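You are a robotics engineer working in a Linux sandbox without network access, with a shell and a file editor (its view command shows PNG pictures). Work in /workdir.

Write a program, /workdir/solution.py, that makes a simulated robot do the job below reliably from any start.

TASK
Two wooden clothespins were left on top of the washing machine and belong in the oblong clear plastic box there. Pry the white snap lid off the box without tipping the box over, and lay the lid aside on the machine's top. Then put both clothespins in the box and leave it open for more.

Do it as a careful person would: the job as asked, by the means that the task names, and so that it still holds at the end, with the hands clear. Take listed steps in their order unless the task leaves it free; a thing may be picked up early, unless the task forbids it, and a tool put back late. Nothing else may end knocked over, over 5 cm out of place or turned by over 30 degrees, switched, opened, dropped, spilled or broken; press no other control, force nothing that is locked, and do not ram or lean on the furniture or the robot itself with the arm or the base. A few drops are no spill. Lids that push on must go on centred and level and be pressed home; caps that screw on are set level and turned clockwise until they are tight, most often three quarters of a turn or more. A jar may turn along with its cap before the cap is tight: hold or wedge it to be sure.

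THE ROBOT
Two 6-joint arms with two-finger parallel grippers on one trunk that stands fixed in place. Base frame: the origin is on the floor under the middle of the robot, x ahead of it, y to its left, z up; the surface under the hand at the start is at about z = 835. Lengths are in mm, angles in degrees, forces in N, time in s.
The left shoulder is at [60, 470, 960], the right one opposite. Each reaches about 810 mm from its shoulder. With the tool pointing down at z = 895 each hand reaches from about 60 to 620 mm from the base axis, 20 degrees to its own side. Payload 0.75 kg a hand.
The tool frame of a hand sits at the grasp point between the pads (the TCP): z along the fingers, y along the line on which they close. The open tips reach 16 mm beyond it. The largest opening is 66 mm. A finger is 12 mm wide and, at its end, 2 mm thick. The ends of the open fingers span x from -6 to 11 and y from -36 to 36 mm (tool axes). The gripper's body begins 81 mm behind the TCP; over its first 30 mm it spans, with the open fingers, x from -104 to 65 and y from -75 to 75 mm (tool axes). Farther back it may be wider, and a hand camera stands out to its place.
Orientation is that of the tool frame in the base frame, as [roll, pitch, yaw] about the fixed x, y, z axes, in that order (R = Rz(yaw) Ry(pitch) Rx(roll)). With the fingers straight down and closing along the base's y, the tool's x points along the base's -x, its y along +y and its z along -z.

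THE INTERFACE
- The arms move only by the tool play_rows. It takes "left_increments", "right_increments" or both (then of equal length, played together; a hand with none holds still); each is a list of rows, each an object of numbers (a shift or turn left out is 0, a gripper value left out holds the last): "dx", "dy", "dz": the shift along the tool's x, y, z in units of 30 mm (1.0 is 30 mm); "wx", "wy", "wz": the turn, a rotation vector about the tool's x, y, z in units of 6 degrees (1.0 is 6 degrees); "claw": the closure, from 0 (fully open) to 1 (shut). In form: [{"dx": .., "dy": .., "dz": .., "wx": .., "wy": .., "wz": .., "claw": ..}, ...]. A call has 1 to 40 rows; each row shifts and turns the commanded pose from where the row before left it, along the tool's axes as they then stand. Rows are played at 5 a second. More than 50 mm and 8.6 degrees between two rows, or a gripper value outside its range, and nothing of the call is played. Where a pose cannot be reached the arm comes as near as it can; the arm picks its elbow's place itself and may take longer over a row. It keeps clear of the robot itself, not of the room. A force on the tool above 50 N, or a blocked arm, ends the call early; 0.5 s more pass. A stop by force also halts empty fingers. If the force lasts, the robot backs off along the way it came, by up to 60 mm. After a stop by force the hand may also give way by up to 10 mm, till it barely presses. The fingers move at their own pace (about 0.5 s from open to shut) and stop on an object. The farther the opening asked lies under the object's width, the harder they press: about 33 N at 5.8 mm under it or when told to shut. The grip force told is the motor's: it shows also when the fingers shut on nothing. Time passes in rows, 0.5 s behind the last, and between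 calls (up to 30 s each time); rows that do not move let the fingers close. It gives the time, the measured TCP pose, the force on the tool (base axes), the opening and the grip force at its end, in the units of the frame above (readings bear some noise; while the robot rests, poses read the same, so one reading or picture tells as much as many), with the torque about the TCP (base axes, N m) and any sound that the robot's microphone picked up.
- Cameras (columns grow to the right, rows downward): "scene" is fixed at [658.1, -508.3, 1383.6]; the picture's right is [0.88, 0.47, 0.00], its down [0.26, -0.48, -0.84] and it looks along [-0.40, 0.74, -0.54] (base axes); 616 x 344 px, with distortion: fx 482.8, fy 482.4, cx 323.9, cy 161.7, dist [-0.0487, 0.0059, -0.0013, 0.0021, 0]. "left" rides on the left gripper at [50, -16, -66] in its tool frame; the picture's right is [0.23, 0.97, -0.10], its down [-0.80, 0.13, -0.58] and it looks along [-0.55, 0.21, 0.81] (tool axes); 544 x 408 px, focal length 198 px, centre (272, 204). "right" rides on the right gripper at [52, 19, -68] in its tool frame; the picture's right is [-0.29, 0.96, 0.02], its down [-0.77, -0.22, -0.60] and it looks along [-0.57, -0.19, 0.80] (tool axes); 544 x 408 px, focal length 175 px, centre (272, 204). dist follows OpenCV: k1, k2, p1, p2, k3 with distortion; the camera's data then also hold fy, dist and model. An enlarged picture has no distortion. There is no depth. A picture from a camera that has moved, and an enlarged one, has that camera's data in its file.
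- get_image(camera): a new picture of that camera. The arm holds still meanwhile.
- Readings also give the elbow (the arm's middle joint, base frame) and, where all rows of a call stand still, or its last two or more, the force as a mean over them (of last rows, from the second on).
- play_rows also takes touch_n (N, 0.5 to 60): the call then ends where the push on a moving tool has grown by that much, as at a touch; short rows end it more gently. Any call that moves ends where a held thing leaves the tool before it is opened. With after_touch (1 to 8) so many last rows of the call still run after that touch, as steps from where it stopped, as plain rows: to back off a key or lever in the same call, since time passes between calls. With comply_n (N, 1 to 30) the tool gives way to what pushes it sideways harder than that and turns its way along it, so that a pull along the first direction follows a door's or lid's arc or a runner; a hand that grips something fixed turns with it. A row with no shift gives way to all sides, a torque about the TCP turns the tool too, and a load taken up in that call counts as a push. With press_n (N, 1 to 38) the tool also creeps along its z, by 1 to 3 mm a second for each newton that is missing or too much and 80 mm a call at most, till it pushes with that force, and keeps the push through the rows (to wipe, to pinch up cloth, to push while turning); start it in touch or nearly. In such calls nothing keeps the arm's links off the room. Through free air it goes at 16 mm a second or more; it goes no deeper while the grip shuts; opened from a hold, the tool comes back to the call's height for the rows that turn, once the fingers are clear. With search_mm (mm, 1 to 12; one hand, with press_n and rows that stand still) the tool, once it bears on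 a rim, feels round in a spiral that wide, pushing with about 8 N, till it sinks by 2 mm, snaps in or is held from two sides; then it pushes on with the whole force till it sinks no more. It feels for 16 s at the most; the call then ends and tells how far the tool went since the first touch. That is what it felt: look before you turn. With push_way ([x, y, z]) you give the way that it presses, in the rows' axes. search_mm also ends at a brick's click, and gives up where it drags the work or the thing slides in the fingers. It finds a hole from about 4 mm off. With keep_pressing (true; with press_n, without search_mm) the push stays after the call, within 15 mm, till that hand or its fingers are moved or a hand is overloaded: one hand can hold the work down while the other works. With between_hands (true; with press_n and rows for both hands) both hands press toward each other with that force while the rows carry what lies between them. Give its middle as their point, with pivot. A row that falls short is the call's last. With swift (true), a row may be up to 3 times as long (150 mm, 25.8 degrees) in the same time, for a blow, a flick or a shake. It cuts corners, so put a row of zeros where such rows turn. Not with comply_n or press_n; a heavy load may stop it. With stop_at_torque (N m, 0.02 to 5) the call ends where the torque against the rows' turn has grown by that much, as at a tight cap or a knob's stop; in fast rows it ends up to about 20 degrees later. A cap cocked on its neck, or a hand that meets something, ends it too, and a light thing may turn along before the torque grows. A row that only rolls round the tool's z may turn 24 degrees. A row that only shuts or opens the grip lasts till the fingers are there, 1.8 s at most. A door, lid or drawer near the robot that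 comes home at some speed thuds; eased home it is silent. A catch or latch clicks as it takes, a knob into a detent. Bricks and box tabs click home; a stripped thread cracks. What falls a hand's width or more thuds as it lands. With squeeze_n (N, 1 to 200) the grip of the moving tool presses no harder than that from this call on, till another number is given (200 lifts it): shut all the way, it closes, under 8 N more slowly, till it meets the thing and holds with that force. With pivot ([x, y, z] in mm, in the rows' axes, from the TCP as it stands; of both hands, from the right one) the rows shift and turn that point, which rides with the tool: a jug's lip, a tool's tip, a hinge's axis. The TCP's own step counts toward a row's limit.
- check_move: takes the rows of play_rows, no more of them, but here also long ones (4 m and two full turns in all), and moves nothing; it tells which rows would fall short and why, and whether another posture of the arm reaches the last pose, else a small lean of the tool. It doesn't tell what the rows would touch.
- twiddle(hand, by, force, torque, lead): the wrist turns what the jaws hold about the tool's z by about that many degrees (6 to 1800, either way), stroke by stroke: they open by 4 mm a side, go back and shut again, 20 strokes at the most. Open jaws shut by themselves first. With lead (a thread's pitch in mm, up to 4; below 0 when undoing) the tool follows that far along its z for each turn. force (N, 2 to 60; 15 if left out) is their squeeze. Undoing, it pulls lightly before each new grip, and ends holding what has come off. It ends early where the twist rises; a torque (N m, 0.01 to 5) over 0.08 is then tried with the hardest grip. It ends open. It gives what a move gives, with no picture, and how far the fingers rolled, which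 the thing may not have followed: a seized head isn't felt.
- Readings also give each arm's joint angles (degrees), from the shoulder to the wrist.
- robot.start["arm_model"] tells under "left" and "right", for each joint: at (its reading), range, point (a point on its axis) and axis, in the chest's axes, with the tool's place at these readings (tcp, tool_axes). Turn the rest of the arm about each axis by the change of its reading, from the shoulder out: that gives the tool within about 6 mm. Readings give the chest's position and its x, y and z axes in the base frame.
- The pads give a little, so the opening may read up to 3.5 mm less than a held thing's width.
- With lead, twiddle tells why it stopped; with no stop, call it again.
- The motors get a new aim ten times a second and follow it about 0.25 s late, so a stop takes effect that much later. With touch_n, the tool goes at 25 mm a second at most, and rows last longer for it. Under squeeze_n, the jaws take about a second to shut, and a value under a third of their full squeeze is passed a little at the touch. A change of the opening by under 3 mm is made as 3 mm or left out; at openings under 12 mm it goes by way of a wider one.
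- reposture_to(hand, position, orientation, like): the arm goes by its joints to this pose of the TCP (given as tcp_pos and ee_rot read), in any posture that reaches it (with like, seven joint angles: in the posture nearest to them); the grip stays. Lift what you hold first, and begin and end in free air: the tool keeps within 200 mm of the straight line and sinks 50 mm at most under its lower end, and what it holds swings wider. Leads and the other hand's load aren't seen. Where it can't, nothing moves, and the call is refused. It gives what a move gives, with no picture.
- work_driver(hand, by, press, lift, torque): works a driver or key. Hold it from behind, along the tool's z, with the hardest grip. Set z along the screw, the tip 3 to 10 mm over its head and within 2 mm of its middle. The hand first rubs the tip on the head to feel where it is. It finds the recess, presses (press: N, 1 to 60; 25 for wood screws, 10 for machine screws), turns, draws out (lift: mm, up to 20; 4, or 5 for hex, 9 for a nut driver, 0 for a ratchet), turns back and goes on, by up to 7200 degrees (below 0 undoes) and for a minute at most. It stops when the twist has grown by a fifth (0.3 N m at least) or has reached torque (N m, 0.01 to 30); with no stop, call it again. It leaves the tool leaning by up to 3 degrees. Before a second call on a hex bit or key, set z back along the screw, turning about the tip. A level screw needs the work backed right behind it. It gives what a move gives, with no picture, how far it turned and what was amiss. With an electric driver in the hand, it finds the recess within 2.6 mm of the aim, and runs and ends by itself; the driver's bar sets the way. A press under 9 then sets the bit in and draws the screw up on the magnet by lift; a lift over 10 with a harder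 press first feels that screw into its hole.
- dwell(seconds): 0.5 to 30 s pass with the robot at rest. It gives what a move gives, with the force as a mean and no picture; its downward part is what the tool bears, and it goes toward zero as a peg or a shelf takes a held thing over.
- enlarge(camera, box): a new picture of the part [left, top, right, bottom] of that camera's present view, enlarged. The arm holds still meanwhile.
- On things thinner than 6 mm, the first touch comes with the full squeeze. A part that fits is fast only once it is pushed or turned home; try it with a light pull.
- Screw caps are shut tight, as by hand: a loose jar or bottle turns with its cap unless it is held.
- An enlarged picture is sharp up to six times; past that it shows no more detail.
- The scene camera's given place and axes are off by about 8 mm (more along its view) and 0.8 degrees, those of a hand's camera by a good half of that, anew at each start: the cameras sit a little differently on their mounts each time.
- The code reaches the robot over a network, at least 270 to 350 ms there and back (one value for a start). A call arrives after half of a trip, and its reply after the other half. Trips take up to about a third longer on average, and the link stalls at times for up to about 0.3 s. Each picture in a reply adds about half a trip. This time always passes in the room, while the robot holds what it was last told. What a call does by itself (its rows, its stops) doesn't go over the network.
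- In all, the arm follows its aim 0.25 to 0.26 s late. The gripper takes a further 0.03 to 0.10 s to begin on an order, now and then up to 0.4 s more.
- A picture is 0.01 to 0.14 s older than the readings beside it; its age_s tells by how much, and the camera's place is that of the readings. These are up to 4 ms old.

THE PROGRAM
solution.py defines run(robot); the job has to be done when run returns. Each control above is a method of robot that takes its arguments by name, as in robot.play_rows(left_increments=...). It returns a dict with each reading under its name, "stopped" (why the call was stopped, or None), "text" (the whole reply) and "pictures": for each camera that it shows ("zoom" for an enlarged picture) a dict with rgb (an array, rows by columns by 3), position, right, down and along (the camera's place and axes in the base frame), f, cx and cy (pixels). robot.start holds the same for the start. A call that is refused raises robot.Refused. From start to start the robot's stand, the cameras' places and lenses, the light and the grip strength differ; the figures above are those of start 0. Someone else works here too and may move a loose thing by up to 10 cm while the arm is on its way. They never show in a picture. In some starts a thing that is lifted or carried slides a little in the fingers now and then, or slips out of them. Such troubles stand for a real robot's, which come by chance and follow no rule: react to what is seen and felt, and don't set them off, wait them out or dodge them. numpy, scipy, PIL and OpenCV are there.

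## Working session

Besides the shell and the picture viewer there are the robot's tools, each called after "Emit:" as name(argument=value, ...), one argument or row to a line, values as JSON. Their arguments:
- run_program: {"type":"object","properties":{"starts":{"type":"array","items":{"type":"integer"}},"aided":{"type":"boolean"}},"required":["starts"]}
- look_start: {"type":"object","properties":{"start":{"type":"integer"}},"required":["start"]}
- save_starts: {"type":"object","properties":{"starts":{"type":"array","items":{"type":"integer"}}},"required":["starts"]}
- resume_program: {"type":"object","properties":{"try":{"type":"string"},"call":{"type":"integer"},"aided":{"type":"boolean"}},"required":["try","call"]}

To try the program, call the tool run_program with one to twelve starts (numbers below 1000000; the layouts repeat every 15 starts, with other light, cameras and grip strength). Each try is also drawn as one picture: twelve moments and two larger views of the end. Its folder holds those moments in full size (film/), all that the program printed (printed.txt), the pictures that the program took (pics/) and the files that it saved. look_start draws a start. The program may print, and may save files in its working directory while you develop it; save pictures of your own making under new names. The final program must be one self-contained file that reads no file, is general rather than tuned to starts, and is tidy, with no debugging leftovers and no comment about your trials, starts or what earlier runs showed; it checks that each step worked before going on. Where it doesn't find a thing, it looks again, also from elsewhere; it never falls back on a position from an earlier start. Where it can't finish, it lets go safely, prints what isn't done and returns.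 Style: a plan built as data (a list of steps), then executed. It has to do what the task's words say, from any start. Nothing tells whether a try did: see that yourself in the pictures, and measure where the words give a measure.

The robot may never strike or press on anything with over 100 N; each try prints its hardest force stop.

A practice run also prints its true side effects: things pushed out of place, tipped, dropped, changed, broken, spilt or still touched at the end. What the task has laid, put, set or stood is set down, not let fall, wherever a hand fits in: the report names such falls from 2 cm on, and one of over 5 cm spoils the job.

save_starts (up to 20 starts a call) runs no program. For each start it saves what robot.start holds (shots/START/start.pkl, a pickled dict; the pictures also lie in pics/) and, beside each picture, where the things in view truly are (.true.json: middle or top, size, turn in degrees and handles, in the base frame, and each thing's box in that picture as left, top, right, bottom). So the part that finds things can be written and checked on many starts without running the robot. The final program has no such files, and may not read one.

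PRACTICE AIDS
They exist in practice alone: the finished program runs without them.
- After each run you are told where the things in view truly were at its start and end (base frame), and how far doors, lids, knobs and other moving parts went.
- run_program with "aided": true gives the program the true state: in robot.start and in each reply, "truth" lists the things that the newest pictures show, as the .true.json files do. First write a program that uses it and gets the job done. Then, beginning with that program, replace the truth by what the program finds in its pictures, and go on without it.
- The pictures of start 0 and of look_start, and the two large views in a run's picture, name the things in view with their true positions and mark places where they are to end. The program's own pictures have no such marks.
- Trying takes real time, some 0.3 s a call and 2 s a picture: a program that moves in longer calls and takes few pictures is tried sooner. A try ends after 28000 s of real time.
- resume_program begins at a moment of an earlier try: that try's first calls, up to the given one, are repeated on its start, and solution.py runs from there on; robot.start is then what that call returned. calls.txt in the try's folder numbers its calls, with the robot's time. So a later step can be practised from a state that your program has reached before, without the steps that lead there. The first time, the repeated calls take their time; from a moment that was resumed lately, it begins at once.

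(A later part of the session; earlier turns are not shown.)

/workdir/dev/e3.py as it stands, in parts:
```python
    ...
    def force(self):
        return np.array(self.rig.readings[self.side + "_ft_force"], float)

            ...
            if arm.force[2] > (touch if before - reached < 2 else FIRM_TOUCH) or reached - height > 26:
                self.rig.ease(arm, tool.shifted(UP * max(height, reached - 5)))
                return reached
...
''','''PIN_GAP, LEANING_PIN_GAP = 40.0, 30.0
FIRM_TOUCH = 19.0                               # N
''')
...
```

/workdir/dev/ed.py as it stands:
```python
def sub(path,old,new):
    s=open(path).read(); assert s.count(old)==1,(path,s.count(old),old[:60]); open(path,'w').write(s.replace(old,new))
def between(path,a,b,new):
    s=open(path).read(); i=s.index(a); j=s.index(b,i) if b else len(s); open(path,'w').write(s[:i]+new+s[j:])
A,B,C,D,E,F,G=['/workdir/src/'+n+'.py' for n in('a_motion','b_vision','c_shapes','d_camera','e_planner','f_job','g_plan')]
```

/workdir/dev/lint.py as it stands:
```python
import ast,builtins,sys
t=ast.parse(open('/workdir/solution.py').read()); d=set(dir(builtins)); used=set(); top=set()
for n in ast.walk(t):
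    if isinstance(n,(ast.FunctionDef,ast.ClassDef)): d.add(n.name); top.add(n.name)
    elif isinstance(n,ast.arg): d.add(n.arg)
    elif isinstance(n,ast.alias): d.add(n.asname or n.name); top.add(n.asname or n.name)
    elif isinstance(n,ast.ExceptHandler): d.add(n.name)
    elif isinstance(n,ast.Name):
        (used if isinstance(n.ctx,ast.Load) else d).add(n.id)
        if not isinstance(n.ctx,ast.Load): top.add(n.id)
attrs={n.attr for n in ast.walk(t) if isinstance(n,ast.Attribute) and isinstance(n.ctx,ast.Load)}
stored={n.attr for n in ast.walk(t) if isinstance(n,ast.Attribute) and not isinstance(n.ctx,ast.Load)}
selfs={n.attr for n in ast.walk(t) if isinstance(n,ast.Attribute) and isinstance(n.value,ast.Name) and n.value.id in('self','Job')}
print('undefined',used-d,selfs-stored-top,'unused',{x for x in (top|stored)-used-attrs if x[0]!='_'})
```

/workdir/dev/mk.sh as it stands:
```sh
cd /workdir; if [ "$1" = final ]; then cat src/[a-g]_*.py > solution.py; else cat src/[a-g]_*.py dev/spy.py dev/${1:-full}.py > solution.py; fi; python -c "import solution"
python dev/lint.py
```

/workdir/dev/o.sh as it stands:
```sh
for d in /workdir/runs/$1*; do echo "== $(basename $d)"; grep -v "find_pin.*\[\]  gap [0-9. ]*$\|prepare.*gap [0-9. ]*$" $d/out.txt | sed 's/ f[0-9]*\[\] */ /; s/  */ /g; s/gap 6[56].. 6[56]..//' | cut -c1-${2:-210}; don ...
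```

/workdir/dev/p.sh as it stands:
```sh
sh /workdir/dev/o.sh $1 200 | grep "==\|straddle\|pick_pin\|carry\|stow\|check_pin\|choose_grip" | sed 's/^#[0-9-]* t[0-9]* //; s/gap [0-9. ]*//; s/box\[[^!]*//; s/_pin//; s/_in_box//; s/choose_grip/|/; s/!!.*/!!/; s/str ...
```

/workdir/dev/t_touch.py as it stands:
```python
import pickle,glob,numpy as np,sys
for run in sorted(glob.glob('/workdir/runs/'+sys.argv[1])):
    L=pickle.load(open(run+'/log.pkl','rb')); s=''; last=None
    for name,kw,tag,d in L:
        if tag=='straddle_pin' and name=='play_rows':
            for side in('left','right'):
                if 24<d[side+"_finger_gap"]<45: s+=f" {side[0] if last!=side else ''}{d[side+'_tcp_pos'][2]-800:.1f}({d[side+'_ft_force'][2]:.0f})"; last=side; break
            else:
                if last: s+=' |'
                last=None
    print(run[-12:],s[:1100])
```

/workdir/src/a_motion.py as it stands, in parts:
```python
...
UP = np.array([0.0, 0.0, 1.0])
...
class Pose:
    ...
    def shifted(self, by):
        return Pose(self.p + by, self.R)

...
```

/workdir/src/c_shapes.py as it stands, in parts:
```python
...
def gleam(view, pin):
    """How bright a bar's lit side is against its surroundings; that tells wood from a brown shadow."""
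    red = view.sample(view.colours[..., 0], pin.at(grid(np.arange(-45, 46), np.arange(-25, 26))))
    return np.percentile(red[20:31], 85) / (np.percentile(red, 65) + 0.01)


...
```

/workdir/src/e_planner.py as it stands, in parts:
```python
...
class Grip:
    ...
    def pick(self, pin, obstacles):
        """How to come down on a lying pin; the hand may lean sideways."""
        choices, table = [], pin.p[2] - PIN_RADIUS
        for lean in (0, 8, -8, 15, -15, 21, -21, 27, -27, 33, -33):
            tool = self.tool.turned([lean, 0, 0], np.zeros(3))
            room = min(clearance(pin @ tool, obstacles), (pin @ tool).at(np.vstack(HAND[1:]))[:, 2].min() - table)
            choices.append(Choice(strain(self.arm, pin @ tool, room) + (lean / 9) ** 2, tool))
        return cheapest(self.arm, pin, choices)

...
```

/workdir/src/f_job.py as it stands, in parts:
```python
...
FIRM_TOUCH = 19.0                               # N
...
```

Emit:
run_program(
  starts=[104,107,109,110,111,112],
  aided=true,
)

```text
start 104: the program ran to its end; ended at 220 s after 102 calls; force stops 0; side effects: none; picture: runs/027_start104/film.png
truly, at the start (base frame, mm): food box middle [477.0, -41.0, 879.0], turned 94.0 degrees; wooden clothespin middle [504.0, 134.0, 857.0], turned 94.0 degrees; wooden clothespin middle [579.0, 147.0, 857.0], turned -180.0 degrees; lid middle [477.0, -41.0, 907.0], turned 94.0 degrees; washing machine program dial middle [351.0, -25.0, 776.0], turned to -0.0 degrees (shut 0.0, open 315.0); washing machine soap drawer middle [429.0, 162.0, 770.0], slid to 0.0 (shut 0.0, open 200.0)
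truly, at the end (base frame, mm): food box middle [471.0, -44.0, 879.0], turned 97.0 degrees; wooden clothespin middle [467.0, -59.0, 861.0], turned 97.0 degrees; food box top [471.0, -44.0, 854.0], turned 97.0 degrees; wooden clothespin middle [468.0, -62.0, 874.0], turned 99.0 degrees; washing machine start button middle [378.0, -284.0, 760.0], slid to -0.0 (shut 0.0, open 2.0); washing machine power button middle [370.0, -179.0, 760.0], slid to -0.0 (shut 0.0, open 2.0); washing machine soap drawer middle [429.0, 162.0, 770.0], slid to 0.0 (shut 0.0, open 200.0); washing machine program dial middle [351.0, -25.0, 776.0], turned to -0.0 degrees (shut 0.0, open 315.0)
truly, parts that move: washing machine program dial turns from 0 (shut) to 315 (open) degrees: -0 at the start, -0 to -0 on the way, -0 at the end; washing machine soap drawer slides from 0 (shut) to 200 (open) mm: 0 at the start, 0 to 0 on the way, 0 at the end; washing machine power button slides from 0 (shut) to 2 (open) mm: -0 at the start, -0 to -0 on the way, -0 at the end; washing machine start button slides from 0 (shut) to 2 (open) mm: -0 at the start, -0 to -0 on the way, -0 at the end
Done: the lid lies aside and both clothespins are in the box.

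start 107: the program ran to its end; ended at 337 s after 180 calls; force stops 0; side effects: none; picture: runs/027_start107/film.png
truly, at the start (base frame, mm): food box middle [434.0, -131.0, 887.0], turned 85.0 degrees; wooden clothespin middle [488.0, 38.0, 864.0], turned 85.0 degrees; wooden clothespin middle [573.0, 15.0, 864.0], turned -179.0 degrees; lid middle [434.0, -131.0, 915.0], turned 85.0 degrees; washing machine power button middle [308.0, -251.0, 768.0], slid to -0.0 (shut 0.0, open 2.0); washing machine soap drawer middle [418.0, 77.0, 777.0], slid to 0.0 (shut 0.0, open 200.0); washing machine program dial middle [312.0, -96.0, 784.0], turned to -0.0 degrees (shut 0.0, open 315.0); washing machine start button middle [300.0, -356.0, 768.0], slid to -0.0 (shut 0.0, open 2.0)
truly, at the end (base frame, mm): food box middle [434.0, -131.0, 887.0], turned 85.0 degrees; wooden clothespin middle [439.0, -130.0, 868.0], turned 85.0 degrees; food box top [434.0, -131.0, 861.0], turned 85.0 degrees; wooden clothespin middle [441.0, -119.0, 881.0], turned -95.0 degrees; washing machine power button middle [308.0, -251.0, 768.0], slid to -0.0 (shut 0.0, open 2.0); washing machine start button middle [300.0, -356.0, 768.0], slid to -0.0 (shut 0.0, open 2.0); washing machine program dial middle [312.0, -96.0, 784.0], turned to -0.0 degrees (shut 0.0, open 315.0); lid middle [546.0, -282.0, 875.0], turned 85.0 degrees; washing machine soap drawer middle [418.0, 77.0, 777.0], slid to 0.0 (shut 0.0, open 200.0); tumble dryer program dial middle [343.0, 534.0, 784.0], turned to -0.0 degrees (shut 0.0, open 315.0)
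truly, parts that move: washing machine power button slides from 0 (shut) to 2 (open) mm: -0 at the start, -0 to -0 on the way, -0 at the end; washing machine soap drawer slides from 0 (shut) to 200 (open) mm: 0 at the start, 0 to 0 on the way, 0 at the end; washing machine program dial turns from 0 (shut) to 315 (open) degrees: -0 at the start, -0 to -0 on the way, -0 at the end; washing machine start button slides from 0 (shut) to 2 (open) mm: -0 at the start, -0 to -0 on the way, -0 at the end; tumble dryer start button slides from 0 (shut) to 2 (open) mm: -0 at the start, -0 to -0 on the way, -0 at the end; hot tap turns from 0 (shut) to 85 (open) degrees: 0 at the start, 0 to 0 on the way, 0 at the end; tumble dryer program dial turns from 0 (shut) to 315 (open) degrees: -0 at the start, -0 to -0 on the way, -0 at the end
Could not pick the clothespin up: the fingers do not hold the clothespin.
Could not pick the clothespin up: the fingers do not hold the clothespin.
Done: the lid lies aside and both clothespins are in the box.

start 109: the program ran to its end; ended at 225 s after 110 calls; force stops 0; side effects: none; picture: runs/027_start109/film.png
truly, at the start (base frame, mm): food box middle [402.0, -52.0, 873.0], turned 85.0 degrees; wooden clothespin middle [458.0, 116.0, 851.0], turned 85.0 degrees; wooden clothespin middle [538.0, 118.0, 851.0], turned 178.0 degrees; lid middle [402.0, -52.0, 900.0], turned 85.0 degrees; washing machine power button middle [274.0, -170.0, 755.0], slid to -0.0 (shut 0.0, open 2.0); washing machine program dial middle [281.0, -15.0, 771.0], turned to -0.0 degrees (shut 0.0, open 315.0); washing machine start button middle [264.0, -275.0, 755.0], slid to -0.0 (shut 0.0, open 2.0); washing machine soap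 drawer middle [389.0, 156.0, 764.0], slid to 0.0 (shut 0.0, open 200.0)
truly, at the end (base frame, mm): food box middle [403.0, -52.0, 873.0], turned 85.0 degrees; wooden clothespin middle [403.0, -66.0, 855.0], turned 88.0 degrees; food box top [403.0, -52.0, 848.0], turned 85.0 degrees; wooden clothespin middle [399.0, -59.0, 867.0], turned 86.0 degrees; washing machine start button middle [264.0, -275.0, 755.0], slid to -0.0 (shut 0.0, open 2.0); washing machine power button middle [274.0, -170.0, 755.0], slid to -0.0 (shut 0.0, open 2.0); washing machine soap drawer middle [389.0, 156.0, 764.0], slid to 0.0 (shut 0.0, open 200.0); lid middle [519.0, -120.0, 862.0], turned 85.0 degrees; washing machine program dial middle [281.0, -15.0, 771.0], turned to -0.0 degrees (shut 0.0, open 315.0)
truly, parts that move: washing machine power button slides from 0 (shut) to 2 (open) mm: -0 at the start, -0 to -0 on the way, -0 at the end; washing machine program dial turns from 0 (shut) to 315 (open) degrees: -0 at the start, -0 to -0 on the way, -0 at the end; washing machine start button slides from 0 (shut) to 2 (open) mm: -0 at the start, -0 to -0 on the way, -0 at the end; washing machine soap drawer slides from 0 (shut) to 200 (open) mm: 0 at the start, 0 to 0 on the way, 0 at the end; washing machine door turns from 0 (shut) to 130 (open) degrees: 0 at the start, 0 to 0 on the way, 0 at the end
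Could not pick the clothespin up: a move ended early (stopped in row 6 (left hand): the held thing left the tool; the commanded pose is now the measured one).
Done: the lid lies aside and both clothespins are in the box.

start 110: the program ran to its end; ended at 210 s after 106 calls; force stops 0; side effects: none; picture: runs/027_start110/film.png
truly, at the start (base frame, mm): food box middle [466.0, -48.0, 873.0], turned 91.0 degrees; wooden clothespin middle [502.0, 125.0, 851.0], turned 91.0 degrees; wooden clothespin middle [598.0, 135.0, 851.0], turned -159.0 degrees; lid middle [466.0, -48.0, 900.0], turned 91.0 degrees; washing machine program dial middle [341.0, -25.0, 771.0], turned to -0.0 degrees (shut 0.0, open 315.0); washing machine power button middle [352.0, -180.0, 755.0], slid to -0.0 (shut 0.0, open 2.0); washing machine soap drawer middle [429.0, 157.0, 764.0], slid to 0.0 (shut 0.0, open 200.0); washing machine start button middle [354.0, -285.0, 755.0], slid to -0.0 (shut 0.0, open 2.0)
truly, at the end (base frame, mm): food box middle [460.0, -49.0, 873.0], turned 90.0 degrees; wooden clothespin middle [472.0, -55.0, 855.0], turned 102.0 degrees; food box top [460.0, -49.0, 849.0], turned 90.0 degrees; wooden clothespin middle [441.0, -62.0, 855.0], turned 96.0 degrees; washing machine start button middle [354.0, -285.0, 755.0], slid to -0.0 (shut 0.0, open 2.0); washing machine power button middle [352.0, -180.0, 755.0], slid to -0.0 (shut 0.0, open 2.0); washing machine soap drawer middle [429.0, 157.0, 764.0], slid to 0.0 (shut 0.0, open 200.0); washing machine program dial middle [341.0, -25.0, 771.0], turned to -0.0 degrees (shut 0.0, open 315.0)
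truly, parts that move: washing machine program dial turns from 0 (shut) to 315 (open) degrees: -0 at the start, -0 to -0 on the way, -0 at the end; washing machine power button slides from 0 (shut) to 2 (open) mm: -0 at the start, -0 to -0 on the way, -0 at the end; washing machine soap drawer slides from 0 (shut) to 200 (open) mm: 0 at the start, 0 to 0 on the way, 0 at the end; washing machine start button slides from 0 (shut) to 2 (open) mm: -0 at the start, -0 to -0 on the way, -0 at the end; tumble dryer start button slides from 0 (shut) to 2 (open) mm: -0 at the start, -0 to -0 on the way, -0 at the end
Done: the lid lies aside and both clothespins are in the box.

start 111: the program ran to its end; ended at 210 s after 94 calls; force stops 0; side effects: none; picture: runs/027_start111/film.png
truly, at the start (base frame, mm): food box middle [438.0, -86.0, 871.0], turned 92.0 degrees; wooden clothespin middle [472.0, 88.0, 849.0], turned 92.0 degrees; wooden clothespin middle [564.0, 85.0, 849.0], turned 178.0 degrees; lid middle [438.0, -86.0, 898.0], turned 92.0 degrees; washing machine program dial middle [313.0, -65.0, 769.0], turned to -0.0 degrees (shut 0.0, open 315.0); washing machine soap drawer middle [398.0, 118.0, 762.0], slid to 0.0 (shut 0.0, open 200.0); washing machine power button middle [327.0, -220.0, 753.0], slid to -0.0 (shut 0.0, open 2.0)
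truly, at the end (base frame, mm): food box middle [438.0, -101.0, 871.0], turned 89.0 degrees; wooden clothespin middle [435.0, -112.0, 853.0], turned 92.0 degrees; food box top [438.0, -101.0, 846.0], turned 89.0 degrees; wooden clothespin middle [451.0, -106.0, 853.0], turned 90.0 degrees; washing machine power button middle [327.0, -220.0, 753.0], slid to -0.0 (shut 0.0, open 2.0); washing machine program dial middle [313.0, -65.0, 769.0], turned to -0.0 degrees (shut 0.0, open 315.0); washing machine soap drawer middle [398.0, 118.0, 762.0], slid to 0.0 (shut 0.0, open 200.0); lid middle [563.0, -73.0, 859.0], turned 91.0 degrees; tumble dryer program dial middle [272.0, 564.0, 769.0], turned to -0.0 degrees (shut 0.0, open 315.0)
truly, parts that move: washing machine program dial turns from 0 (shut) to 315 (open) degrees: -0 at the start, -0 to -0 on the way, -0 at the end; washing machine soap drawer slides from 0 (shut) to 200 (open) mm: 0 at the start, 0 to 0 on the way, 0 at the end; washing machine power button slides from 0 (shut) to 2 (open) mm: -0 at the start, -0 to -0 on the way, -0 at the end; tumble dryer start button slides from 0 (shut) to 2 (open) mm: -0 at the start, -0 to -0 on the way, -0 at the end; washing machine start button slides from 0 (shut) to 2 (open) mm: -0 at the start, -0 to -0 on the way, -0 at the end; washing machine drum turns from 0 (shut) to 120 (open) degrees: -0 at the start, -0 to -0 on the way, -0 at the end; tumble dryer program dial turns from 0 (shut) to 315 (open) degrees: -0 at the start, -0 to -0 on the way, -0 at the end
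Could not set the fingers down around the clothespin: the hand's camera does not see it where it was.
Done: the lid lies aside and both clothespins are in the box.

start 112: the program ran to its end; ended at 186 s after 83 calls; force stops 0; side effects: none; picture: runs/027_start112/film.png
truly, at the start (base frame, mm): food box middle [421.0, -63.0, 880.0], turned 90.0 degrees; wooden clothespin middle [463.0, 109.0, 857.0], turned 90.0 degrees; wooden clothespin middle [562.0, 110.0, 857.0], turned 168.0 degrees; lid middle [421.0, -63.0, 909.0], turned 90.0 degrees; washing machine program dial middle [297.0, -37.0, 777.0], turned to -0.0 degrees (shut 0.0, open 315.0); washing machine power button middle [304.0, -192.0, 761.0], slid to -0.0 (shut 0.0, open 2.0); washing machine soap drawer middle [390.0, 143.0, 770.0], slid to 0.0 (shut 0.0, open 200.0); washing machine start button middle [303.0, -297.0, 761.0], slid to -0.0 (shut 0.0, open 2.0)
truly, at the end (base frame, mm): food box middle [421.0, -64.0, 880.0], turned 91.0 degrees; wooden clothespin middle [426.0, -78.0, 861.0], turned 95.0 degrees; food box top [421.0, -64.0, 854.0], turned 91.0 degrees; wooden clothespin middle [422.0, -70.0, 874.0], turned 91.0 degrees; washing machine start button middle [303.0, -297.0, 761.0], slid to -0.0 (shut 0.0, open 2.0); washing machine power button middle [304.0, -192.0, 761.0], slid to -0.0 (shut 0.0, open 2.0); washing machine soap drawer middle [390.0, 143.0, 770.0], slid to 0.0 (shut 0.0, open 200.0); washing machine program dial middle [297.0, -37.0, 777.0], turned to -0.0 degrees (shut 0.0, open 315.0); lid middle [552.0, -121.0, 868.0], turned 90.0 degrees
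truly, parts that move: washing machine program dial turns from 0 (shut) to 315 (open) degrees: -0 at the start, -0 to -0 on the way, -0 at the end; washing machine power button slides from 0 (shut) to 2 (open) mm: -0 at the start, -0 to -0 on the way, -0 at the end; washing machine soap drawer slides from 0 (shut) to 200 (open) mm: 0 at the start, 0 to 0 on the way, 0 at the end; washing machine start button slides from 0 (shut) to 2 (open) mm: -0 at the start, -0 to -0 on the way, -0 at the end
Done: the lid lies aside and both clothespins are in the box.
```

```bash
cd /workdir; sh dev/p.sh 027; sh dev/o.sh 027_start107 230 | grep -v "find_" | tail -22; cd dev; python t_touch.py '027_start107'
```

```text
== 027_start104 | left 48 30 0 13 f14[112, 121] =-1.17 pick overh=24.0 carry f16[0.7, 0.64] stow check wood_=0.92 | left 52 30 0 13 f20[88, 88, 102] =-12.0 =-2.0 pick overh=34.0 carry f23[0.66, 0.66] stow check wood_=1.05 
== 027_start107 | right 80 16 11 6 f14[107, 111, 98] =9.0 =-2.0 pick overh=39.0 carry f17[0.72, 0.71] stow check wood_=0.96 | right 72 16 8 7 f21[112, 114, 103] =8.0 =-1.9 pick !! | right 72 16 12 7 f26[112, 113, 103] =8.0 =-2.0 pick !! | right 52 30 3 11 f31[131, 138, 113] =15.0 =-1.8 pick overh=20.0 carry f34[0.79, 0.71] stow check wood_=1.56 
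== 027_start109 | left 72 30 0 7 f14[100, 105] =-1.03 pick overh=22.0 carry f16[0.68, 0.67] stow check wood_=0.93 | left 72 30 0 7 f20[98, 100] =-4.0 pick !! | left 72 30 0 7 f24[99, 101] =-4.0 pick overh=18.0 carry f26[0.66, 0.66] stow check wood_=1.35 
== 027_start110 | left 64 30 0 10 f14[114, 120, 106] =9.0 =-2.1 pick overh=23.0 carry f17[0.69, 0.65] stow check wood_=0.74 | left 64 30 0 10 f21[113, 120, 108] =9.0 =-2.0 pick overh=17.0 carry f24[0.69, 0.62] stow check wood_=1.4 
== 027_start111 | left 52 30 0 13 f14[112, 121] =4.0 pick overh=28.0 carry f16[0.66, 0.64] stow check wood_=0.95 | left 57 30 0 11 f20[103] !! | left 57 30 0 11 f23[106, 110] =1.13 pick overh=21.0 carry f25[0.65, 0.63] stow check wood_=1.99 
== 027_start112 | left 64 30 0 9 f14[102, 103] =0.15 pick overh=21.0 carry f16[0.65, 0.65] stow check wood_=0.81 | left 64 30 0 9 f20[115, 119] =5.0 pick overh=25.0 carry f22[0.66, 0.66] stow check wood_=1.21 
#19-20 t47 lift_lid f8[0.57, 0.74] box_s=1.0 slope=10.0 gap 66.0 47.8 box[434,-131,887]y85t0 lid[435,-142,960]y84t8 
#21-24 t61 lay_lid_aside  box[434,-131,887]y85t0 lid[546,-282,875]y85t0 
#25-27 t69 check_lid_aside f10[0.77, 0.67]  
#31-30 t69 choose_grip right 80 16 11 6  
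#31-54 t113 straddle_pin f14[107, 111, 98] touch=9.0 touch=-2.0 gap 66.0 30.0 
#55-57 t118 pick_pin overh=39.0 gap 66.0 13.6 box[434,-131,887]y85t0 pin[473,19,974]y87t4 pin[573,15,864]y-179t0 
#58-61 t127 carry_pin f17[0.72, 0.71] gap 66.0 13.6 
#62-65 t140 stow_pin gap 66.0 18.0 box[434,-131,887]y85t0 pin[437,-134,868]y86t0 pin[573,15,864]y-179t0 
#66-67 t142 check_pin_in_box wood_=0.96  
#72-71 t147 choose_grip right 72 16 8 7  
#72-96 t188 straddle_pin f21[112, 114, 103] touch=8.0 touch=-1.9 gap 66.0 29.2 
#97-97 t190 pick_pin gap 66.0 4.2 box[434,-131,887]y85t0 pin[437,-134,868]y86t0 pin[574,21,864]y178t2 !! the fingers do not hold the clothespin
#104-103 t198 choose_grip right 72 16 12 7 gap 66.0 9.6 
#104-131 t243 straddle_pin f26[112, 113, 103] touch=8.0 touch=-2.0 gap 66.0 29.2 
#132-132 t244 pick_pin gap 66.0 0.0 box[434,-131,887]y85t0 pin[437,-134,868]y86t0 pin[576,29,864]y173t0 !! the fingers do not hold the clothespin
#139-138 t253 choose_grip right 52 30 3 11 gap 66.0 6.4 
#139-166 t299 straddle_pin f31[131, 138, 113] touch=15.0 touch=-1.8 gap 66.0 40.0 
#167-169 t304 pick_pin overh=20.0 gap 66.0 12.8 box[434,-131,887]y85t0 pin[437,-134,868]y86t0 pin[560,14,966]y173t18 
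#170-173 t315 carry_pin f34[0.79, 0.71] gap 66.0 12.8 
#174-177 t330 stow_pin gap 66.0 17.6 box[434,-131,887]y85t0 pin[439,-130,868]y85t0 pin[441,-119,881]y-95t2 
#178-179 t331 check_pin_in_box wood_=1.56  
#180-180 t337 park  
027_start107  r112.8(4) 95.2(-3) 92.6(3) 82.0(6) 77.8(12) 77.9(6) 77.8(18) 78.0(1) 110.3(-8) | r114.8(-9) 104.4(5) 95.8(3) 92.1(4) 87.7(6) 84.1(6) 77.8(7) 77.8(15) 77.7(12) | r106.5(4) 92.9(-1) 90.7(7) 85.3(4) 79.9(6) 75.9(13) 75.9(17) 75.9(-1) 102.6(-9) | r107.5(2) 106.7(4) 101.0(6) 96.0(6) 89.4(4) 83.3(6) 78.2(6) 76.0(14) 76.0(18) 75.9(5) | r114.9(-2) 95.6(-1) 92.5(4) 86.3(4) 80.6(4) 76.6(6) 76.2(14) 76.3(19) 76.4(-1) 98.3(-10) | r103.8(-8) 107.9(6) 98.4(5) 91.7(4) 87.7(4) 87.8(6) 81.6(5) 76.4(10) 76.3(15) 76.3(19) 76.4(-1) | r115.0(1) 96.9(1) 93.4(5) 86.7(4) 81.8(10) 81.8(13) 82.0(18) 82.1(22) 82.2(1) 105.6(-7) | r110.2(-7) 97.2(-0) 97.1(1) 94.3(3) 85.9(3) 82.1(2) 82.2(6) 82.1(12) 82.2(15) 82.3(20) 82.4(1)
```

```bash
cd /workdir/dev && cat > e4.py <<'EOF'
from ed import *
sub(F,'''tool.shifted(UP * max(height, reached - 5)))''','''tool.shifted(UP * (height + 0.6 * max(arm.force[2] - LIGHT_TOUCH, 0))))''')
sub(F,'''FIRM_TOUCH = 19.0                               # N''','''LIGHT_TOUCH, FIRM_TOUCH = 15.0, 19.0            # N, as read with the joints' friction''')
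sub(E,'''(lean / 9) ** 2''','''(lean / 7.5) ** 2''')
EOF
python e4.py; cd ..; sh dev/mk.sh
```

```text
undefined set() set() unused {'time', 'thing'}
```

Emit:
run_program(
  starts=[113,114,115,116,117,118,119,120,122,123],
)

```text
start 113: the program ran to its end; ended at 229 s after 113 calls; force stops 0; side effects: none; picture: runs/028_start113/film.png
truly, at the start (base frame, mm): food box middle [406.0, 41.0, 883.0], turned 97.0 degrees; wooden clothespin middle [425.0, 217.0, 861.0], turned 97.0 degrees; food box top [406.0, 41.0, 858.0], turned 97.0 degrees; wooden clothespin middle [519.0, 212.0, 861.0], turned 167.0 degrees; lid middle [406.0, 41.0, 910.0], turned 97.0 degrees; washing machine program dial middle [279.0, 51.0, 781.0], turned to -0.0 degrees (shut 0.0, open 315.0); washing machine soap drawer middle [349.0, 241.0, 774.0], slid to 0.0 (shut 0.0, open 200.0); washing machine power button middle [306.0, -102.0, 765.0], slid to -0.0 (shut 0.0, open 2.0); washing machine start button middle [318.0, -206.0, 765.0], slid to -0.0 (shut 0.0, open 2.0); pillar candle middle [713.0, 99.0, 891.0], turned 52.0 degrees
truly, at the end (base frame, mm): food box middle [402.0, 41.0, 883.0], turned 97.0 degrees; wooden clothespin middle [404.0, 37.0, 865.0], turned 97.0 degrees; food box top [402.0, 41.0, 858.0], turned 97.0 degrees; wooden clothespin middle [404.0, 37.0, 878.0], turned 99.0 degrees; washing machine soap drawer middle [349.0, 241.0, 774.0], slid to 0.0 (shut 0.0, open 200.0); washing machine start button middle [318.0, -206.0, 765.0], slid to -0.0 (shut 0.0, open 2.0); washing machine power button middle [306.0, -102.0, 765.0], slid to -0.0 (shut 0.0, open 2.0); washing machine program dial middle [279.0, 51.0, 781.0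], turned to -0.0 degrees (shut 0.0, open 315.0); lid middle [532.0, 44.0, 872.0], turned 96.0 degrees
truly, parts that move: washing machine program dial turns from 0 (shut) to 315 (open) degrees: -0 at the start, -0 to -0 on the way, -0 at the end; washing machine soap drawer slides from 0 (shut) to 200 (open) mm: 0 at the start, 0 to 0 on the way, 0 at the end; washing machine power button slides from 0 (shut) to 2 (open) mm: -0 at the start, -0 to -0 on the way, -0 at the end; washing machine start button slides from 0 (shut) to 2 (open) mm: -0 at the start, -0 to -0 on the way, -0 at the end; tumble dryer program dial turns from 0 (shut) to 315 (open) degrees: -0 at the start, -0 to -0 on the way, -0 at the end
Could not carry the clothespin over the box: the left hand's camera does not see it where it was.
Done: the lid lies aside and both clothespins are in the box.

start 114: the program ran to its end; ended at 226 s after 109 calls; force stops 0; side effects: none; picture: runs/028_start114/film.png
truly, at the start (base frame, mm): food box middle [439.0, -58.0, 887.0], turned 91.0 degrees; wooden clothespin middle [475.0, 115.0, 864.0], turned 91.0 degrees; wooden clothespin middle [569.0, 109.0, 864.0], turned -166.0 degrees; lid middle [439.0, -58.0, 916.0], turned 91.0 degrees; washing machine program dial middle [314.0, -36.0, 784.0], turned to -0.0 degrees (shut 0.0, open 315.0); washing machine soap drawer middle [401.0, 146.0, 777.0], slid to 0.0 (shut 0.0, open 200.0); washing machine power button middle [326.0, -191.0, 768.0], slid to -0.0 (shut 0.0, open 2.0); washing machine start button middle [329.0, -296.0, 768.0], slid to -0.0 (shut 0.0, open 2.0); tumble dryer start button middle [293.0, 333.0, 768.0], slid to -0.0 (shut 0.0, open 2.0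)
truly, at the end (base frame, mm): food box middle [436.0, -54.0, 887.0], turned 91.0 degrees; wooden clothespin middle [429.0, -63.0, 868.0], turned 94.0 degrees; food box top [436.0, -54.0, 862.0], turned 91.0 degrees; wooden clothespin middle [451.0, -62.0, 868.0], turned 94.0 degrees; washing machine power button middle [326.0, -191.0, 768.0], slid to -0.0 (shut 0.0, open 2.0); washing machine start button middle [329.0, -296.0, 768.0], slid to -0.0 (shut 0.0, open 2.0); washing machine soap drawer middle [401.0, 146.0, 777.0], slid to 0.0 (shut 0.0, open 200.0); tumble dryer power button middle [291.0, 438.0, 768.0], slid to -0.0 (shut 0.0, open 2.0); washing machine program dial middle [314.0, -36.0, 784.0], turned to -0.0 degrees (shut 0.0, open 315.0); lid middle [563.0, -111.0, 876.0], turned 90.0 degrees
truly, parts that move: washing machine program dial turns from 0 (shut) to 315 (open) degrees: -0 at the start, -0 to -0 on the way, -0 at the end; washing machine soap drawer slides from 0 (shut) to 200 (open) mm: 0 at the start, 0 to 0 on the way, 0 at the end; washing machine power button slides from 0 (shut) to 2 (open) mm: -0 at the start, -0 to -0 on the way, -0 at the end; washing machine start button slides from 0 (shut) to 2 (open) mm: -0 at the start, -0 to -0 on the way, -0 at the end; tumble dryer start button slides from 0 (shut) to 2 (open) mm: -0 at the start, -0 to -0 on the way, -0 at the end; tumble dryer power button slides from 0 (shut) to 2 (open) mm: -0 at the start, -0 to -0 on the way, -0 at the end
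Done: the lid lies aside and both clothespins are in the box.

start 115: the program ran to its end; ended at 194 s after 88 calls; force stops 0; side effects: none; picture: runs/028_start115/film.png
truly, at the start (base frame, mm): food box middle [454.0, -101.0, 874.0], turned 86.0 degrees; wooden clothespin middle [508.0, 68.0, 852.0], turned 86.0 degrees; wooden clothespin middle [605.0, 56.0, 852.0], turned -176.0 degrees; lid middle [454.0, -101.0, 902.0], turned 86.0 degrees; washing machine power button middle [328.0, -221.0, 756.0], slid to -0.0 (shut 0.0, open 2.0); washing machine start button middle [320.0, -326.0, 756.0], slid to -0.0 (shut 0.0, open 2.0); washing machine program dial middle [332.0, -66.0, 772.0], turned to -0.0 degrees (shut 0.0, open 315.0); washing machine soap drawer middle [438.0, 106.0, 765.0], slid to 0.0 (shut 0.0, open 200.0)
truly, at the end (base frame, mm): food box middle [447.0, -106.0, 874.0], turned 88.0 degrees; wooden clothespin middle [464.0, -113.0, 856.0], turned 87.0 degrees; food box top [447.0, -106.0, 849.0], turned 88.0 degrees; wooden clothespin middle [448.0, -121.0, 856.0], turned 85.0 degrees; washing machine power button middle [328.0, -221.0, 756.0], slid to -0.0 (shut 0.0, open 2.0); washing machine start button middle [320.0, -326.0, 756.0], slid to -0.0 (shut 0.0, open 2.0); washing machine program dial middle [332.0, -66.0, 772.0], turned to -0.0 degrees (shut 0.0, open 315.0); lid middle [567.0, -268.0, 863.0], turned 86.0 degrees; washing machine soap drawer middle [438.0, 106.0, 765.0], slid to 0.0 (shut 0.0, open 200.0)
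truly, parts that move: washing machine power button slides from 0 (shut) to 2 (open) mm: -0 at the start, -0 to -0 on the way, -0 at the end; washing machine start button slides from 0 (shut) to 2 (open) mm: -0 at the start, -0 to -0 on the way, -0 at the end; washing machine program dial turns from 0 (shut) to 315 (open) degrees: -0 at the start, -0 to -0 on the way, -0 at the end; washing machine soap drawer slides from 0 (shut) to 200 (open) mm: 0 at the start, 0 to 0 on the way, 0 at the end; tumble dryer start button slides from 0 (shut) to 2 (open) mm: -0 at the start, -0 to -0 on the way, -0 at the end; hot tap turns from 0 (shut) to 85 (open) degrees: 0 at the start, 0 to 0 on the way, 0 at the end
Done: the lid lies aside and both clothespins are in the box.

start 116: the program ran to its end; ended at 189 s after 87 calls; force stops 0; side effects: none; picture: runs/028_start116/film.png
truly, at the start (base frame, mm): food box middle [451.0, -56.0, 883.0], turned 96.0 degrees; wooden clothespin middle [472.0, 119.0, 861.0], turned 96.0 degrees; wooden clothespin middle [545.0, 130.0, 861.0], turned -173.0 degrees; lid middle [451.0, -56.0, 911.0], turned 96.0 degrees; washing machine program dial middle [324.0, -45.0, 780.0], turned to -0.0 degrees (shut 0.0, open 315.0); washing machine power button middle [349.0, -198.0, 764.0], slid to -0.0 (shut 0.0, open 2.0); washing machine soap drawer middle [396.0, 144.0, 774.0], slid to 0.0 (shut 0.0, open 200.0); washing machine start button middle [361.0, -303.0, 764.0], slid to -0.0 (shut 0.0, open 2.0); tumble dryer start button middle [272.0, 322.0, 764.0], slid to -0.0 (shut 0.0, open 2.0)
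truly, at the end (base frame, mm): food box middle [448.0, -61.0, 883.0], turned 97.0 degrees; wooden clothespin middle [449.0, -75.0, 865.0], turned 97.0 degrees; food box top [448.0, -61.0, 858.0], turned 97.0 degrees; wooden clothespin middle [449.0, -73.0, 878.0], turned 96.0 degrees; tumble dryer start button middle [272.0, 322.0, 764.0], slid to -0.0 (shut 0.0, open 2.0); washing machine power button middle [349.0, -198.0, 764.0], slid to -0.0 (shut 0.0, open 2.0); washing machine start button middle [361.0, -303.0, 764.0], slid to -0.0 (shut 0.0, open 2.0); washing machine soap drawer middle [396.0, 144.0, 774.0], slid to 0.0 (shut 0.0, open 200.0); washing machine program dial middle [324.0, -45.0, 780.0], turned to -0.0 degrees (shut 0.0, open 315.0); lid middle [581.0, -75.0, 872.0], turned 96.0 degrees; tumble dryer program dial middle [236.0, 579.0, 780.0], turned to -0.0 degrees (shut 0.0, open 315.0)
truly, parts that move: washing machine program dial turns from 0 (shut) to 315 (open) degrees: -0 at the start, -0 to -0 on the way, -0 at the end; washing machine power button slides from 0 (shut) to 2 (open) mm: -0 at the start, -0 to -0 on the way, -0 at the end; washing machine soap drawer slides from 0 (shut) to 200 (open) mm: 0 at the start, 0 to 0 on the way, 0 at the end; washing machine start button slides from 0 (shut) to 2 (open) mm: -0 at the start, -0 to -0 on the way, -0 at the end; tumble dryer start button slides from 0 (shut) to 2 (open) mm: -0 at the start, -0 to -0 on the way, -0 at the end; tumble dryer program dial turns from 0 (shut) to 315 (open) degrees: -0 at the start, -0 to -0 on the way, -0 at the end
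Done: the lid lies aside and both clothespins are in the box.

start 117: the program ran to its end; ended at 265 s after 119 calls; force stops 0; side effects: none; picture: runs/028_start117/film.png
truly, at the start (base frame, mm): food box middle [480.0, -64.0, 880.0], turned 93.0 degrees; wooden clothespin middle [510.0, 111.0, 858.0], turned 93.0 degrees; wooden clothespin middle [605.0, 119.0, 858.0], turned -166.0 degrees; lid middle [480.0, -64.0, 908.0], turned 93.0 degrees; washing machine program dial middle [355.0, -46.0, 778.0], turned to -0.0 degrees (shut 0.0, open 315.0); washing machine soap drawer middle [436.0, 140.0, 771.0], slid to 0.0 (shut 0.0, open 200.0); washing machine power button middle [372.0, -200.0, 762.0], slid to -0.0 (shut 0.0, open 2.0); tumble dryer start button middle [321.0, 323.0, 762.0], slid to -0.0 (shut 0.0, open 2.0); washing machine start button middle [378.0, -305.0, 762.0], slid to -0.0 (shut 0.0, open 2.0)
truly, at the end (base frame, mm): food box middle [483.0, -60.0, 880.0], turned 99.0 degrees; wooden clothespin middle [507.0, -65.0, 862.0], turned 95.0 degrees; food box top [483.0, -60.0, 855.0], turned 99.0 degrees; wooden clothespin middle [485.0, -64.0, 862.0], turned 104.0 degrees; washing machine power button middle [372.0, -200.0, 762.0], slid to -0.0 (shut 0.0, open 2.0); washing machine start button middle [378.0, -305.0, 762.0], slid to -0.0 (shut 0.0, open 2.0); washing machine program dial middle [355.0, -46.0, 778.0], turned to -0.0 degrees (shut 0.0, open 315.0); washing machine soap drawer middle [436.0, 140.0, 771.0], slid to 0.0 (shut 0.0, open 200.0)
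truly, parts that move: washing machine program dial turns from 0 (shut) to 315 (open) degrees: -0 at the start, -0 to -0 on the way, -0 at the end; washing machine soap drawer slides from 0 (shut) to 200 (open) mm: 0 at the start, 0 to 0 on the way, 0 at the end; washing machine power button slides from 0 (shut) to 2 (open) mm: -0 at the start, -0 to -0 on the way, -0 at the end; tumble dryer start button slides from 0 (shut) to 2 (open) mm: -0 at the start, -0 to -0 on the way, -0 at the end; washing machine start button slides from 0 (shut) to 2 (open) mm: -0 at the start, -0 to -0 on the way, -0 at the end
Could not carry the clothespin over the box: the left hand's camera does not see it where it was.
Done: the lid lies aside and both clothespins are in the box.

start 118: the program ran to its end; ended at 227 s after 99 calls; force stops 0; side effects: none; picture: runs/028_start118/film.png
truly, at the start (base frame, mm): food box middle [461.0, -64.0, 875.0], turned 96.0 degrees; wooden clothespin middle [482.0, 112.0, 853.0], turned 96.0 degrees; wooden clothespin middle [580.0, 114.0, 853.0], turned 173.0 degrees; lid middle [461.0, -64.0, 903.0], turned 96.0 degrees; washing machine program dial middle [335.0, -53.0, 773.0], turned to -0.0 degrees (shut 0.0, open 315.0); washing machine power button middle [360.0, -206.0, 757.0], slid to -0.0 (shut 0.0, open 2.0); washing machine soap drawer middle [405.0, 136.0, 766.0], slid to 0.0 (shut 0.0, open 200.0); washing machine start button middle [372.0, -311.0, 757.0], slid to -0.0 (shut 0.0, open 2.0); tumble dryer start button middle [281.0, 313.0, 757.0], slid to -0.0 (shut 0.0, open 2.0)
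truly, at the end (base frame, mm): food box middle [462.0, -66.0, 875.0], turned 99.0 degrees; wooden clothespin middle [466.0, -81.0, 857.0], turned 96.0 degrees; food box top [462.0, -66.0, 850.0], turned 99.0 degrees; wooden clothespin middle [461.0, -74.0, 869.0], turned 96.0 degrees; washing machine power button middle [360.0, -206.0, 757.0], slid to -0.0 (shut 0.0, open 2.0); washing machine start button middle [372.0, -311.0, 757.0], slid to -0.0 (shut 0.0, open 2.0); washing machine soap drawer middle [405.0, 136.0, 766.0], slid to 0.0 (shut 0.0, open 200.0); washing machine program dial middle [335.0, -53.0, 773.0], turned to -0.0 degrees (shut 0.0, open 315.0); lid middle [587.0, -112.0, 864.0], turned 97.0 degrees; tumble dryer program dial middle [244.0, 571.0, 773.0], turned to -0.0 degrees (shut 0.0, open 315.0)
truly, parts that move: washing machine program dial turns from 0 (shut) to 315 (open) degrees: -0 at the start, -0 to -0 on the way, -0 at the end; washing machine power button slides from 0 (shut) to 2 (open) mm: -0 at the start, -0 to -0 on the way, -0 at the end; washing machine soap drawer slides from 0 (shut) to 200 (open) mm: 0 at the start, 0 to 0 on the way, 0 at the end; washing machine start button slides from 0 (shut) to 2 (open) mm: -0 at the start, -0 to -0 on the way, -0 at the end; tumble dryer start button slides from 0 (shut) to 2 (open) mm: -0 at the start, -0 to -0 on the way, -0 at the end; tumble dryer program dial turns from 0 (shut) to 315 (open) degrees: -0 at the start, -0 to -0 on the way, -0 at the end
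Could not set the fingers down around the clothespin: the hand's camera does not see it where it was.
Done: the lid lies aside and both clothespins are in the box.

start 119: the program ran to its end; ended at 194 s after 88 calls; force stops 0; side effects: none; picture: runs/028_start119/film.png
truly, at the start (base frame, mm): food box middle [477.0, -41.0, 879.0], turned 94.0 degrees; wooden clothespin middle [504.0, 134.0, 857.0], turned 94.0 degrees; wooden clothespin middle [579.0, 147.0, 857.0], turned -180.0 degrees; lid middle [477.0, -41.0, 907.0], turned 94.0 degrees; washing machine program dial middle [351.0, -25.0, 776.0], turned to -0.0 degrees (shut 0.0, open 315.0); washing machine power button middle [370.0, -179.0, 760.0], slid to -0.0 (shut 0.0, open 2.0); washing machine soap drawer middle [429.0, 162.0, 770.0], slid to 0.0 (shut 0.0, open 200.0); washing machine start button middle [378.0, -284.0, 760.0], slid to -0.0 (shut 0.0, open 2.0); tumble dryer start button middle [311.0, 343.0, 760.0], slid to -0.0 (shut 0.0, open 2.0)
truly, at the end (base frame, mm): food box middle [471.0, -41.0, 879.0], turned 96.0 degrees; wooden clothespin middle [472.0, -51.0, 861.0], turned 95.0 degrees; food box top [471.0, -41.0, 854.0], turned 96.0 degrees; wooden clothespin middle [471.0, -78.0, 895.0], turned 99.0 degrees; washing machine start button middle [378.0, -284.0, 760.0], slid to -0.0 (shut 0.0, open 2.0); washing machine power button middle [370.0, -179.0, 760.0], slid to -0.0 (shut 0.0, open 2.0); washing machine soap drawer middle [429.0, 162.0, 770.0], slid to 0.0 (shut 0.0, open 200.0); washing machine program dial middle [351.0, -25.0, 776.0], turned to -0.0 degrees (shut 0.0, open 315.0)
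truly, parts that move: washing machine program dial turns from 0 (shut) to 315 (open) degrees: -0 at the start, -0 to -0 on the way, -0 at the end; washing machine power button slides from 0 (shut) to 2 (open) mm: -0 at the start, -0 to -0 on the way, -0 at the end; washing machine soap drawer slides from 0 (shut) to 200 (open) mm: 0 at the start, 0 to 0 on the way, 0 at the end; washing machine start button slides from 0 (shut) to 2 (open) mm: -0 at the start, -0 to -0 on the way, -0 at the end; tumble dryer start button slides from 0 (shut) to 2 (open) mm: -0 at the start, -0 to -0 on the way, -0 at the end
Done: the lid lies aside and both clothespins are in the box.

start 120: the program ran to its end; ended at 185 s after 89 calls; force stops 0; side effects: none; picture: runs/028_start120/film.png
truly, at the start (base frame, mm): food box middle [416.0, -8.0, 877.0], turned 96.0 degrees; wooden clothespin middle [438.0, 168.0, 854.0], turned 96.0 degrees; wooden clothespin middle [534.0, 173.0, 854.0], turned -161.0 degrees; lid middle [416.0, -8.0, 906.0], turned 96.0 degrees; washing machine program dial middle [290.0, 4.0, 773.0], turned to -0.0 degrees (shut 0.0, open 315.0); washing machine power button middle [314.0, -149.0, 757.0], slid to -0.0 (shut 0.0, open 2.0); washing machine soap drawer middle [362.0, 193.0, 766.0], slid to 0.0 (shut 0.0, open 200.0); washing machine start button middle [325.0, -254.0, 757.0], slid to -0.0 (shut 0.0, open 2.0)
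truly, at the end (base frame, mm): food box middle [418.0, -11.0, 877.0], turned 95.0 degrees; wooden clothespin middle [419.0, -19.0, 858.0], turned 98.0 degrees; food box top [418.0, -11.0, 851.0], turned 95.0 degrees; wooden clothespin middle [418.0, -18.0, 871.0], turned 97.0 degrees; washing machine start button middle [325.0, -254.0, 757.0], slid to -0.0 (shut 0.0, open 2.0); washing machine soap drawer middle [362.0, 193.0, 766.0], slid to 0.0 (shut 0.0, open 200.0); washing machine power button middle [314.0, -149.0, 757.0], slid to -0.0 (shut 0.0, open 2.0); washing machine program dial middle [290.0, 4.0, 773.0], turned to -0.0 degrees (shut 0.0, open 315.0); lid middle [544.0, 13.0, 865.0], turned 94.0 degrees
truly, parts that move: washing machine program dial turns from 0 (shut) to 315 (open) degrees: -0 at the start, -0 to -0 on the way, -0 at the end; washing machine power button slides from 0 (shut) to 2 (open) mm: -0 at the start, -0 to -0 on the way, -0 at the end; washing machine soap drawer slides from 0 (shut) to 200 (open) mm: 0 at the start, 0 to 0 on the way, 0 at the end; washing machine start button slides from 0 (shut) to 2 (open) mm: -0 at the start, -0 to -0 on the way, -0 at the end
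Done: the lid lies aside and both clothespins are in the box.

start 122: the program ran to its end; ended at 256 s after 134 calls; force stops 0; side effects: none; picture: runs/028_start122/film.png
truly, at the start (base frame, mm): food box middle [434.0, -131.0, 887.0], turned 85.0 degrees; wooden clothespin middle [488.0, 38.0, 864.0], turned 85.0 degrees; wooden clothespin middle [573.0, 15.0, 864.0], turned -179.0 degrees; lid middle [434.0, -131.0, 915.0], turned 85.0 degrees; washing machine program dial middle [312.0, -96.0, 784.0], turned to -0.0 degrees (shut 0.0, open 315.0); washing machine power button middle [308.0, -251.0, 768.0], slid to -0.0 (shut 0.0, open 2.0); washing machine soap drawer middle [418.0, 77.0, 777.0], slid to 0.0 (shut 0.0, open 200.0); washing machine start button middle [300.0, -356.0, 768.0], slid to -0.0 (shut 0.0, open 2.0)
truly, at the end (base frame, mm): food box middle [435.0, -127.0, 887.0], turned 84.0 degrees; wooden clothespin middle [457.0, -123.0, 868.0], turned 90.0 degrees; food box top [435.0, -127.0, 861.0], turned 84.0 degrees; wooden clothespin middle [437.0, -128.0, 868.0], turned -98.0 degrees; washing machine power button middle [308.0, -251.0, 768.0], slid to -0.0 (shut 0.0, open 2.0); washing machine start button middle [300.0, -356.0, 768.0], slid to -0.0 (shut 0.0, open 2.0); washing machine program dial middle [312.0, -96.0, 784.0], turned to -0.0 degrees (shut 0.0, open 315.0); lid middle [552.0, -177.0, 875.0], turned 86.0 degrees; washing machine soap drawer middle [418.0, 77.0, 777.0], slid to 0.0 (shut 0.0, open 200.0); tumble dryer program dial middle [343.0, 534.0, 784.0], turned to -0.0 degrees (shut 0.0, open 315.0)
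truly, parts that move: washing machine program dial turns from 0 (shut) to 315 (open) degrees: -0 at the start, -0 to -0 on the way, -0 at the end; washing machine power button slides from 0 (shut) to 2 (open) mm: -0 at the start, -0 to -0 on the way, -0 at the end; washing machine soap drawer slides from 0 (shut) to 200 (open) mm: 0 at the start, 0 to 0 on the way, 0 at the end; washing machine start button slides from 0 (shut) to 2 (open) mm: -0 at the start, -0 to -0 on the way, -0 at the end; tumble dryer program dial turns from 0 (shut) to 315 (open) degrees: -0 at the start, -0 to -0 on the way, -0 at the end
Could not pick the clothespin up: the fingers do not hold the clothespin.
Done: the lid lies aside and both clothespins are in the box.

start 123: the program ran to its end; ended at 262 s after 123 calls; force stops 0; side effects: none; picture: runs/028_start123/film.png
truly, at the start (base frame, mm): food box middle [430.0, -175.0, 885.0], turned 84.0 degrees; wooden clothespin middle [487.0, -8.0, 862.0], turned 84.0 degrees; wooden clothespin middle [584.0, -25.0, 862.0], turned 179.0 degrees; lid middle [430.0, -175.0, 914.0], turned 84.0 degrees; hand towel middle [613.0, 461.0, 867.0], its own corners [[742.0, 346.0, 858.0], [745.0, 354.0, 865.0], [749.0, 361.0, 871.0], [728.0, 347.0, 875.0]], 26% lying open; tumble dryer program dial middle [352.0, 491.0, 782.0], turned to -0.0 degrees (shut 0.0, open 315.0); washing machine power button middle [301.0, -293.0, 766.0], slid to -0.0 (shut 0.0, open 2.0); washing machine program dial middle [309.0, -138.0, 782.0], turned to -0.0 degrees (shut 0.0, open 315.0); tumble dryer water tank middle [452.0, 665.0, 774.0], slid to 0.0 (shut 0.0, open 200.0)
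truly, at the end (base frame, mm): food box middle [431.0, -175.0, 885.0], turned 83.0 degrees; wooden clothespin middle [437.0, -167.0, 866.0], turned 82.0 degrees; food box top [431.0, -175.0, 859.0], turned 83.0 degrees; wooden clothespin middle [433.0, -176.0, 880.0], turned -99.0 degrees; washing machine power button middle [301.0, -293.0, 766.0], slid to -0.0 (shut 0.0, open 2.0); washing machine program dial middle [309.0, -138.0, 782.0], turned to -0.0 degrees (shut 0.0, open 315.0); washing machine start button middle [290.0, -398.0, 766.0], slid to -0.0 (shut 0.0, open 2.0); lid middle [548.0, -248.0, 874.0], turned 85.0 degrees; tumble dryer program dial middle [352.0, 491.0, 782.0], turned to -0.0 degrees (shut 0.0, open 315.0); washing machine soap drawer middle [418.0, 32.0, 775.0], slid to 0.0 (shut 0.0, open 200.0)
truly, parts that move: tumble dryer program dial turns from 0 (shut) to 315 (open) degrees: -0 at the start, -0 to -0 on the way, -0 at the end; washing machine power button slides from 0 (shut) to 2 (open) mm: -0 at the start, -0 to -0 on the way, -0 at the end; washing machine program dial turns from 0 (shut) to 315 (open) degrees: -0 at the start, -0 to -0 on the way, -0 at the end; tumble dryer water tank slides from 0 (shut) to 200 (open) mm: 0 at the start, 0 to 0 on the way, 0 at the end; washing machine start button slides from 0 (shut) to 2 (open) mm: -0 at the start, -0 to -0 on the way, -0 at the end; washing machine soap drawer slides from 0 (shut) to 200 (open) mm: 0 at the start, 0 to 0 on the way, 0 at the end; washing machine door turns from 0 (shut) to 130 (open) degrees: 0 at the start, 0 to 0 on the way, 0 at the end
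Could not set the fingers down around the clothespin: the hand's camera does not see it where it was.
Done: the lid lies aside and both clothespins are in the box.
```

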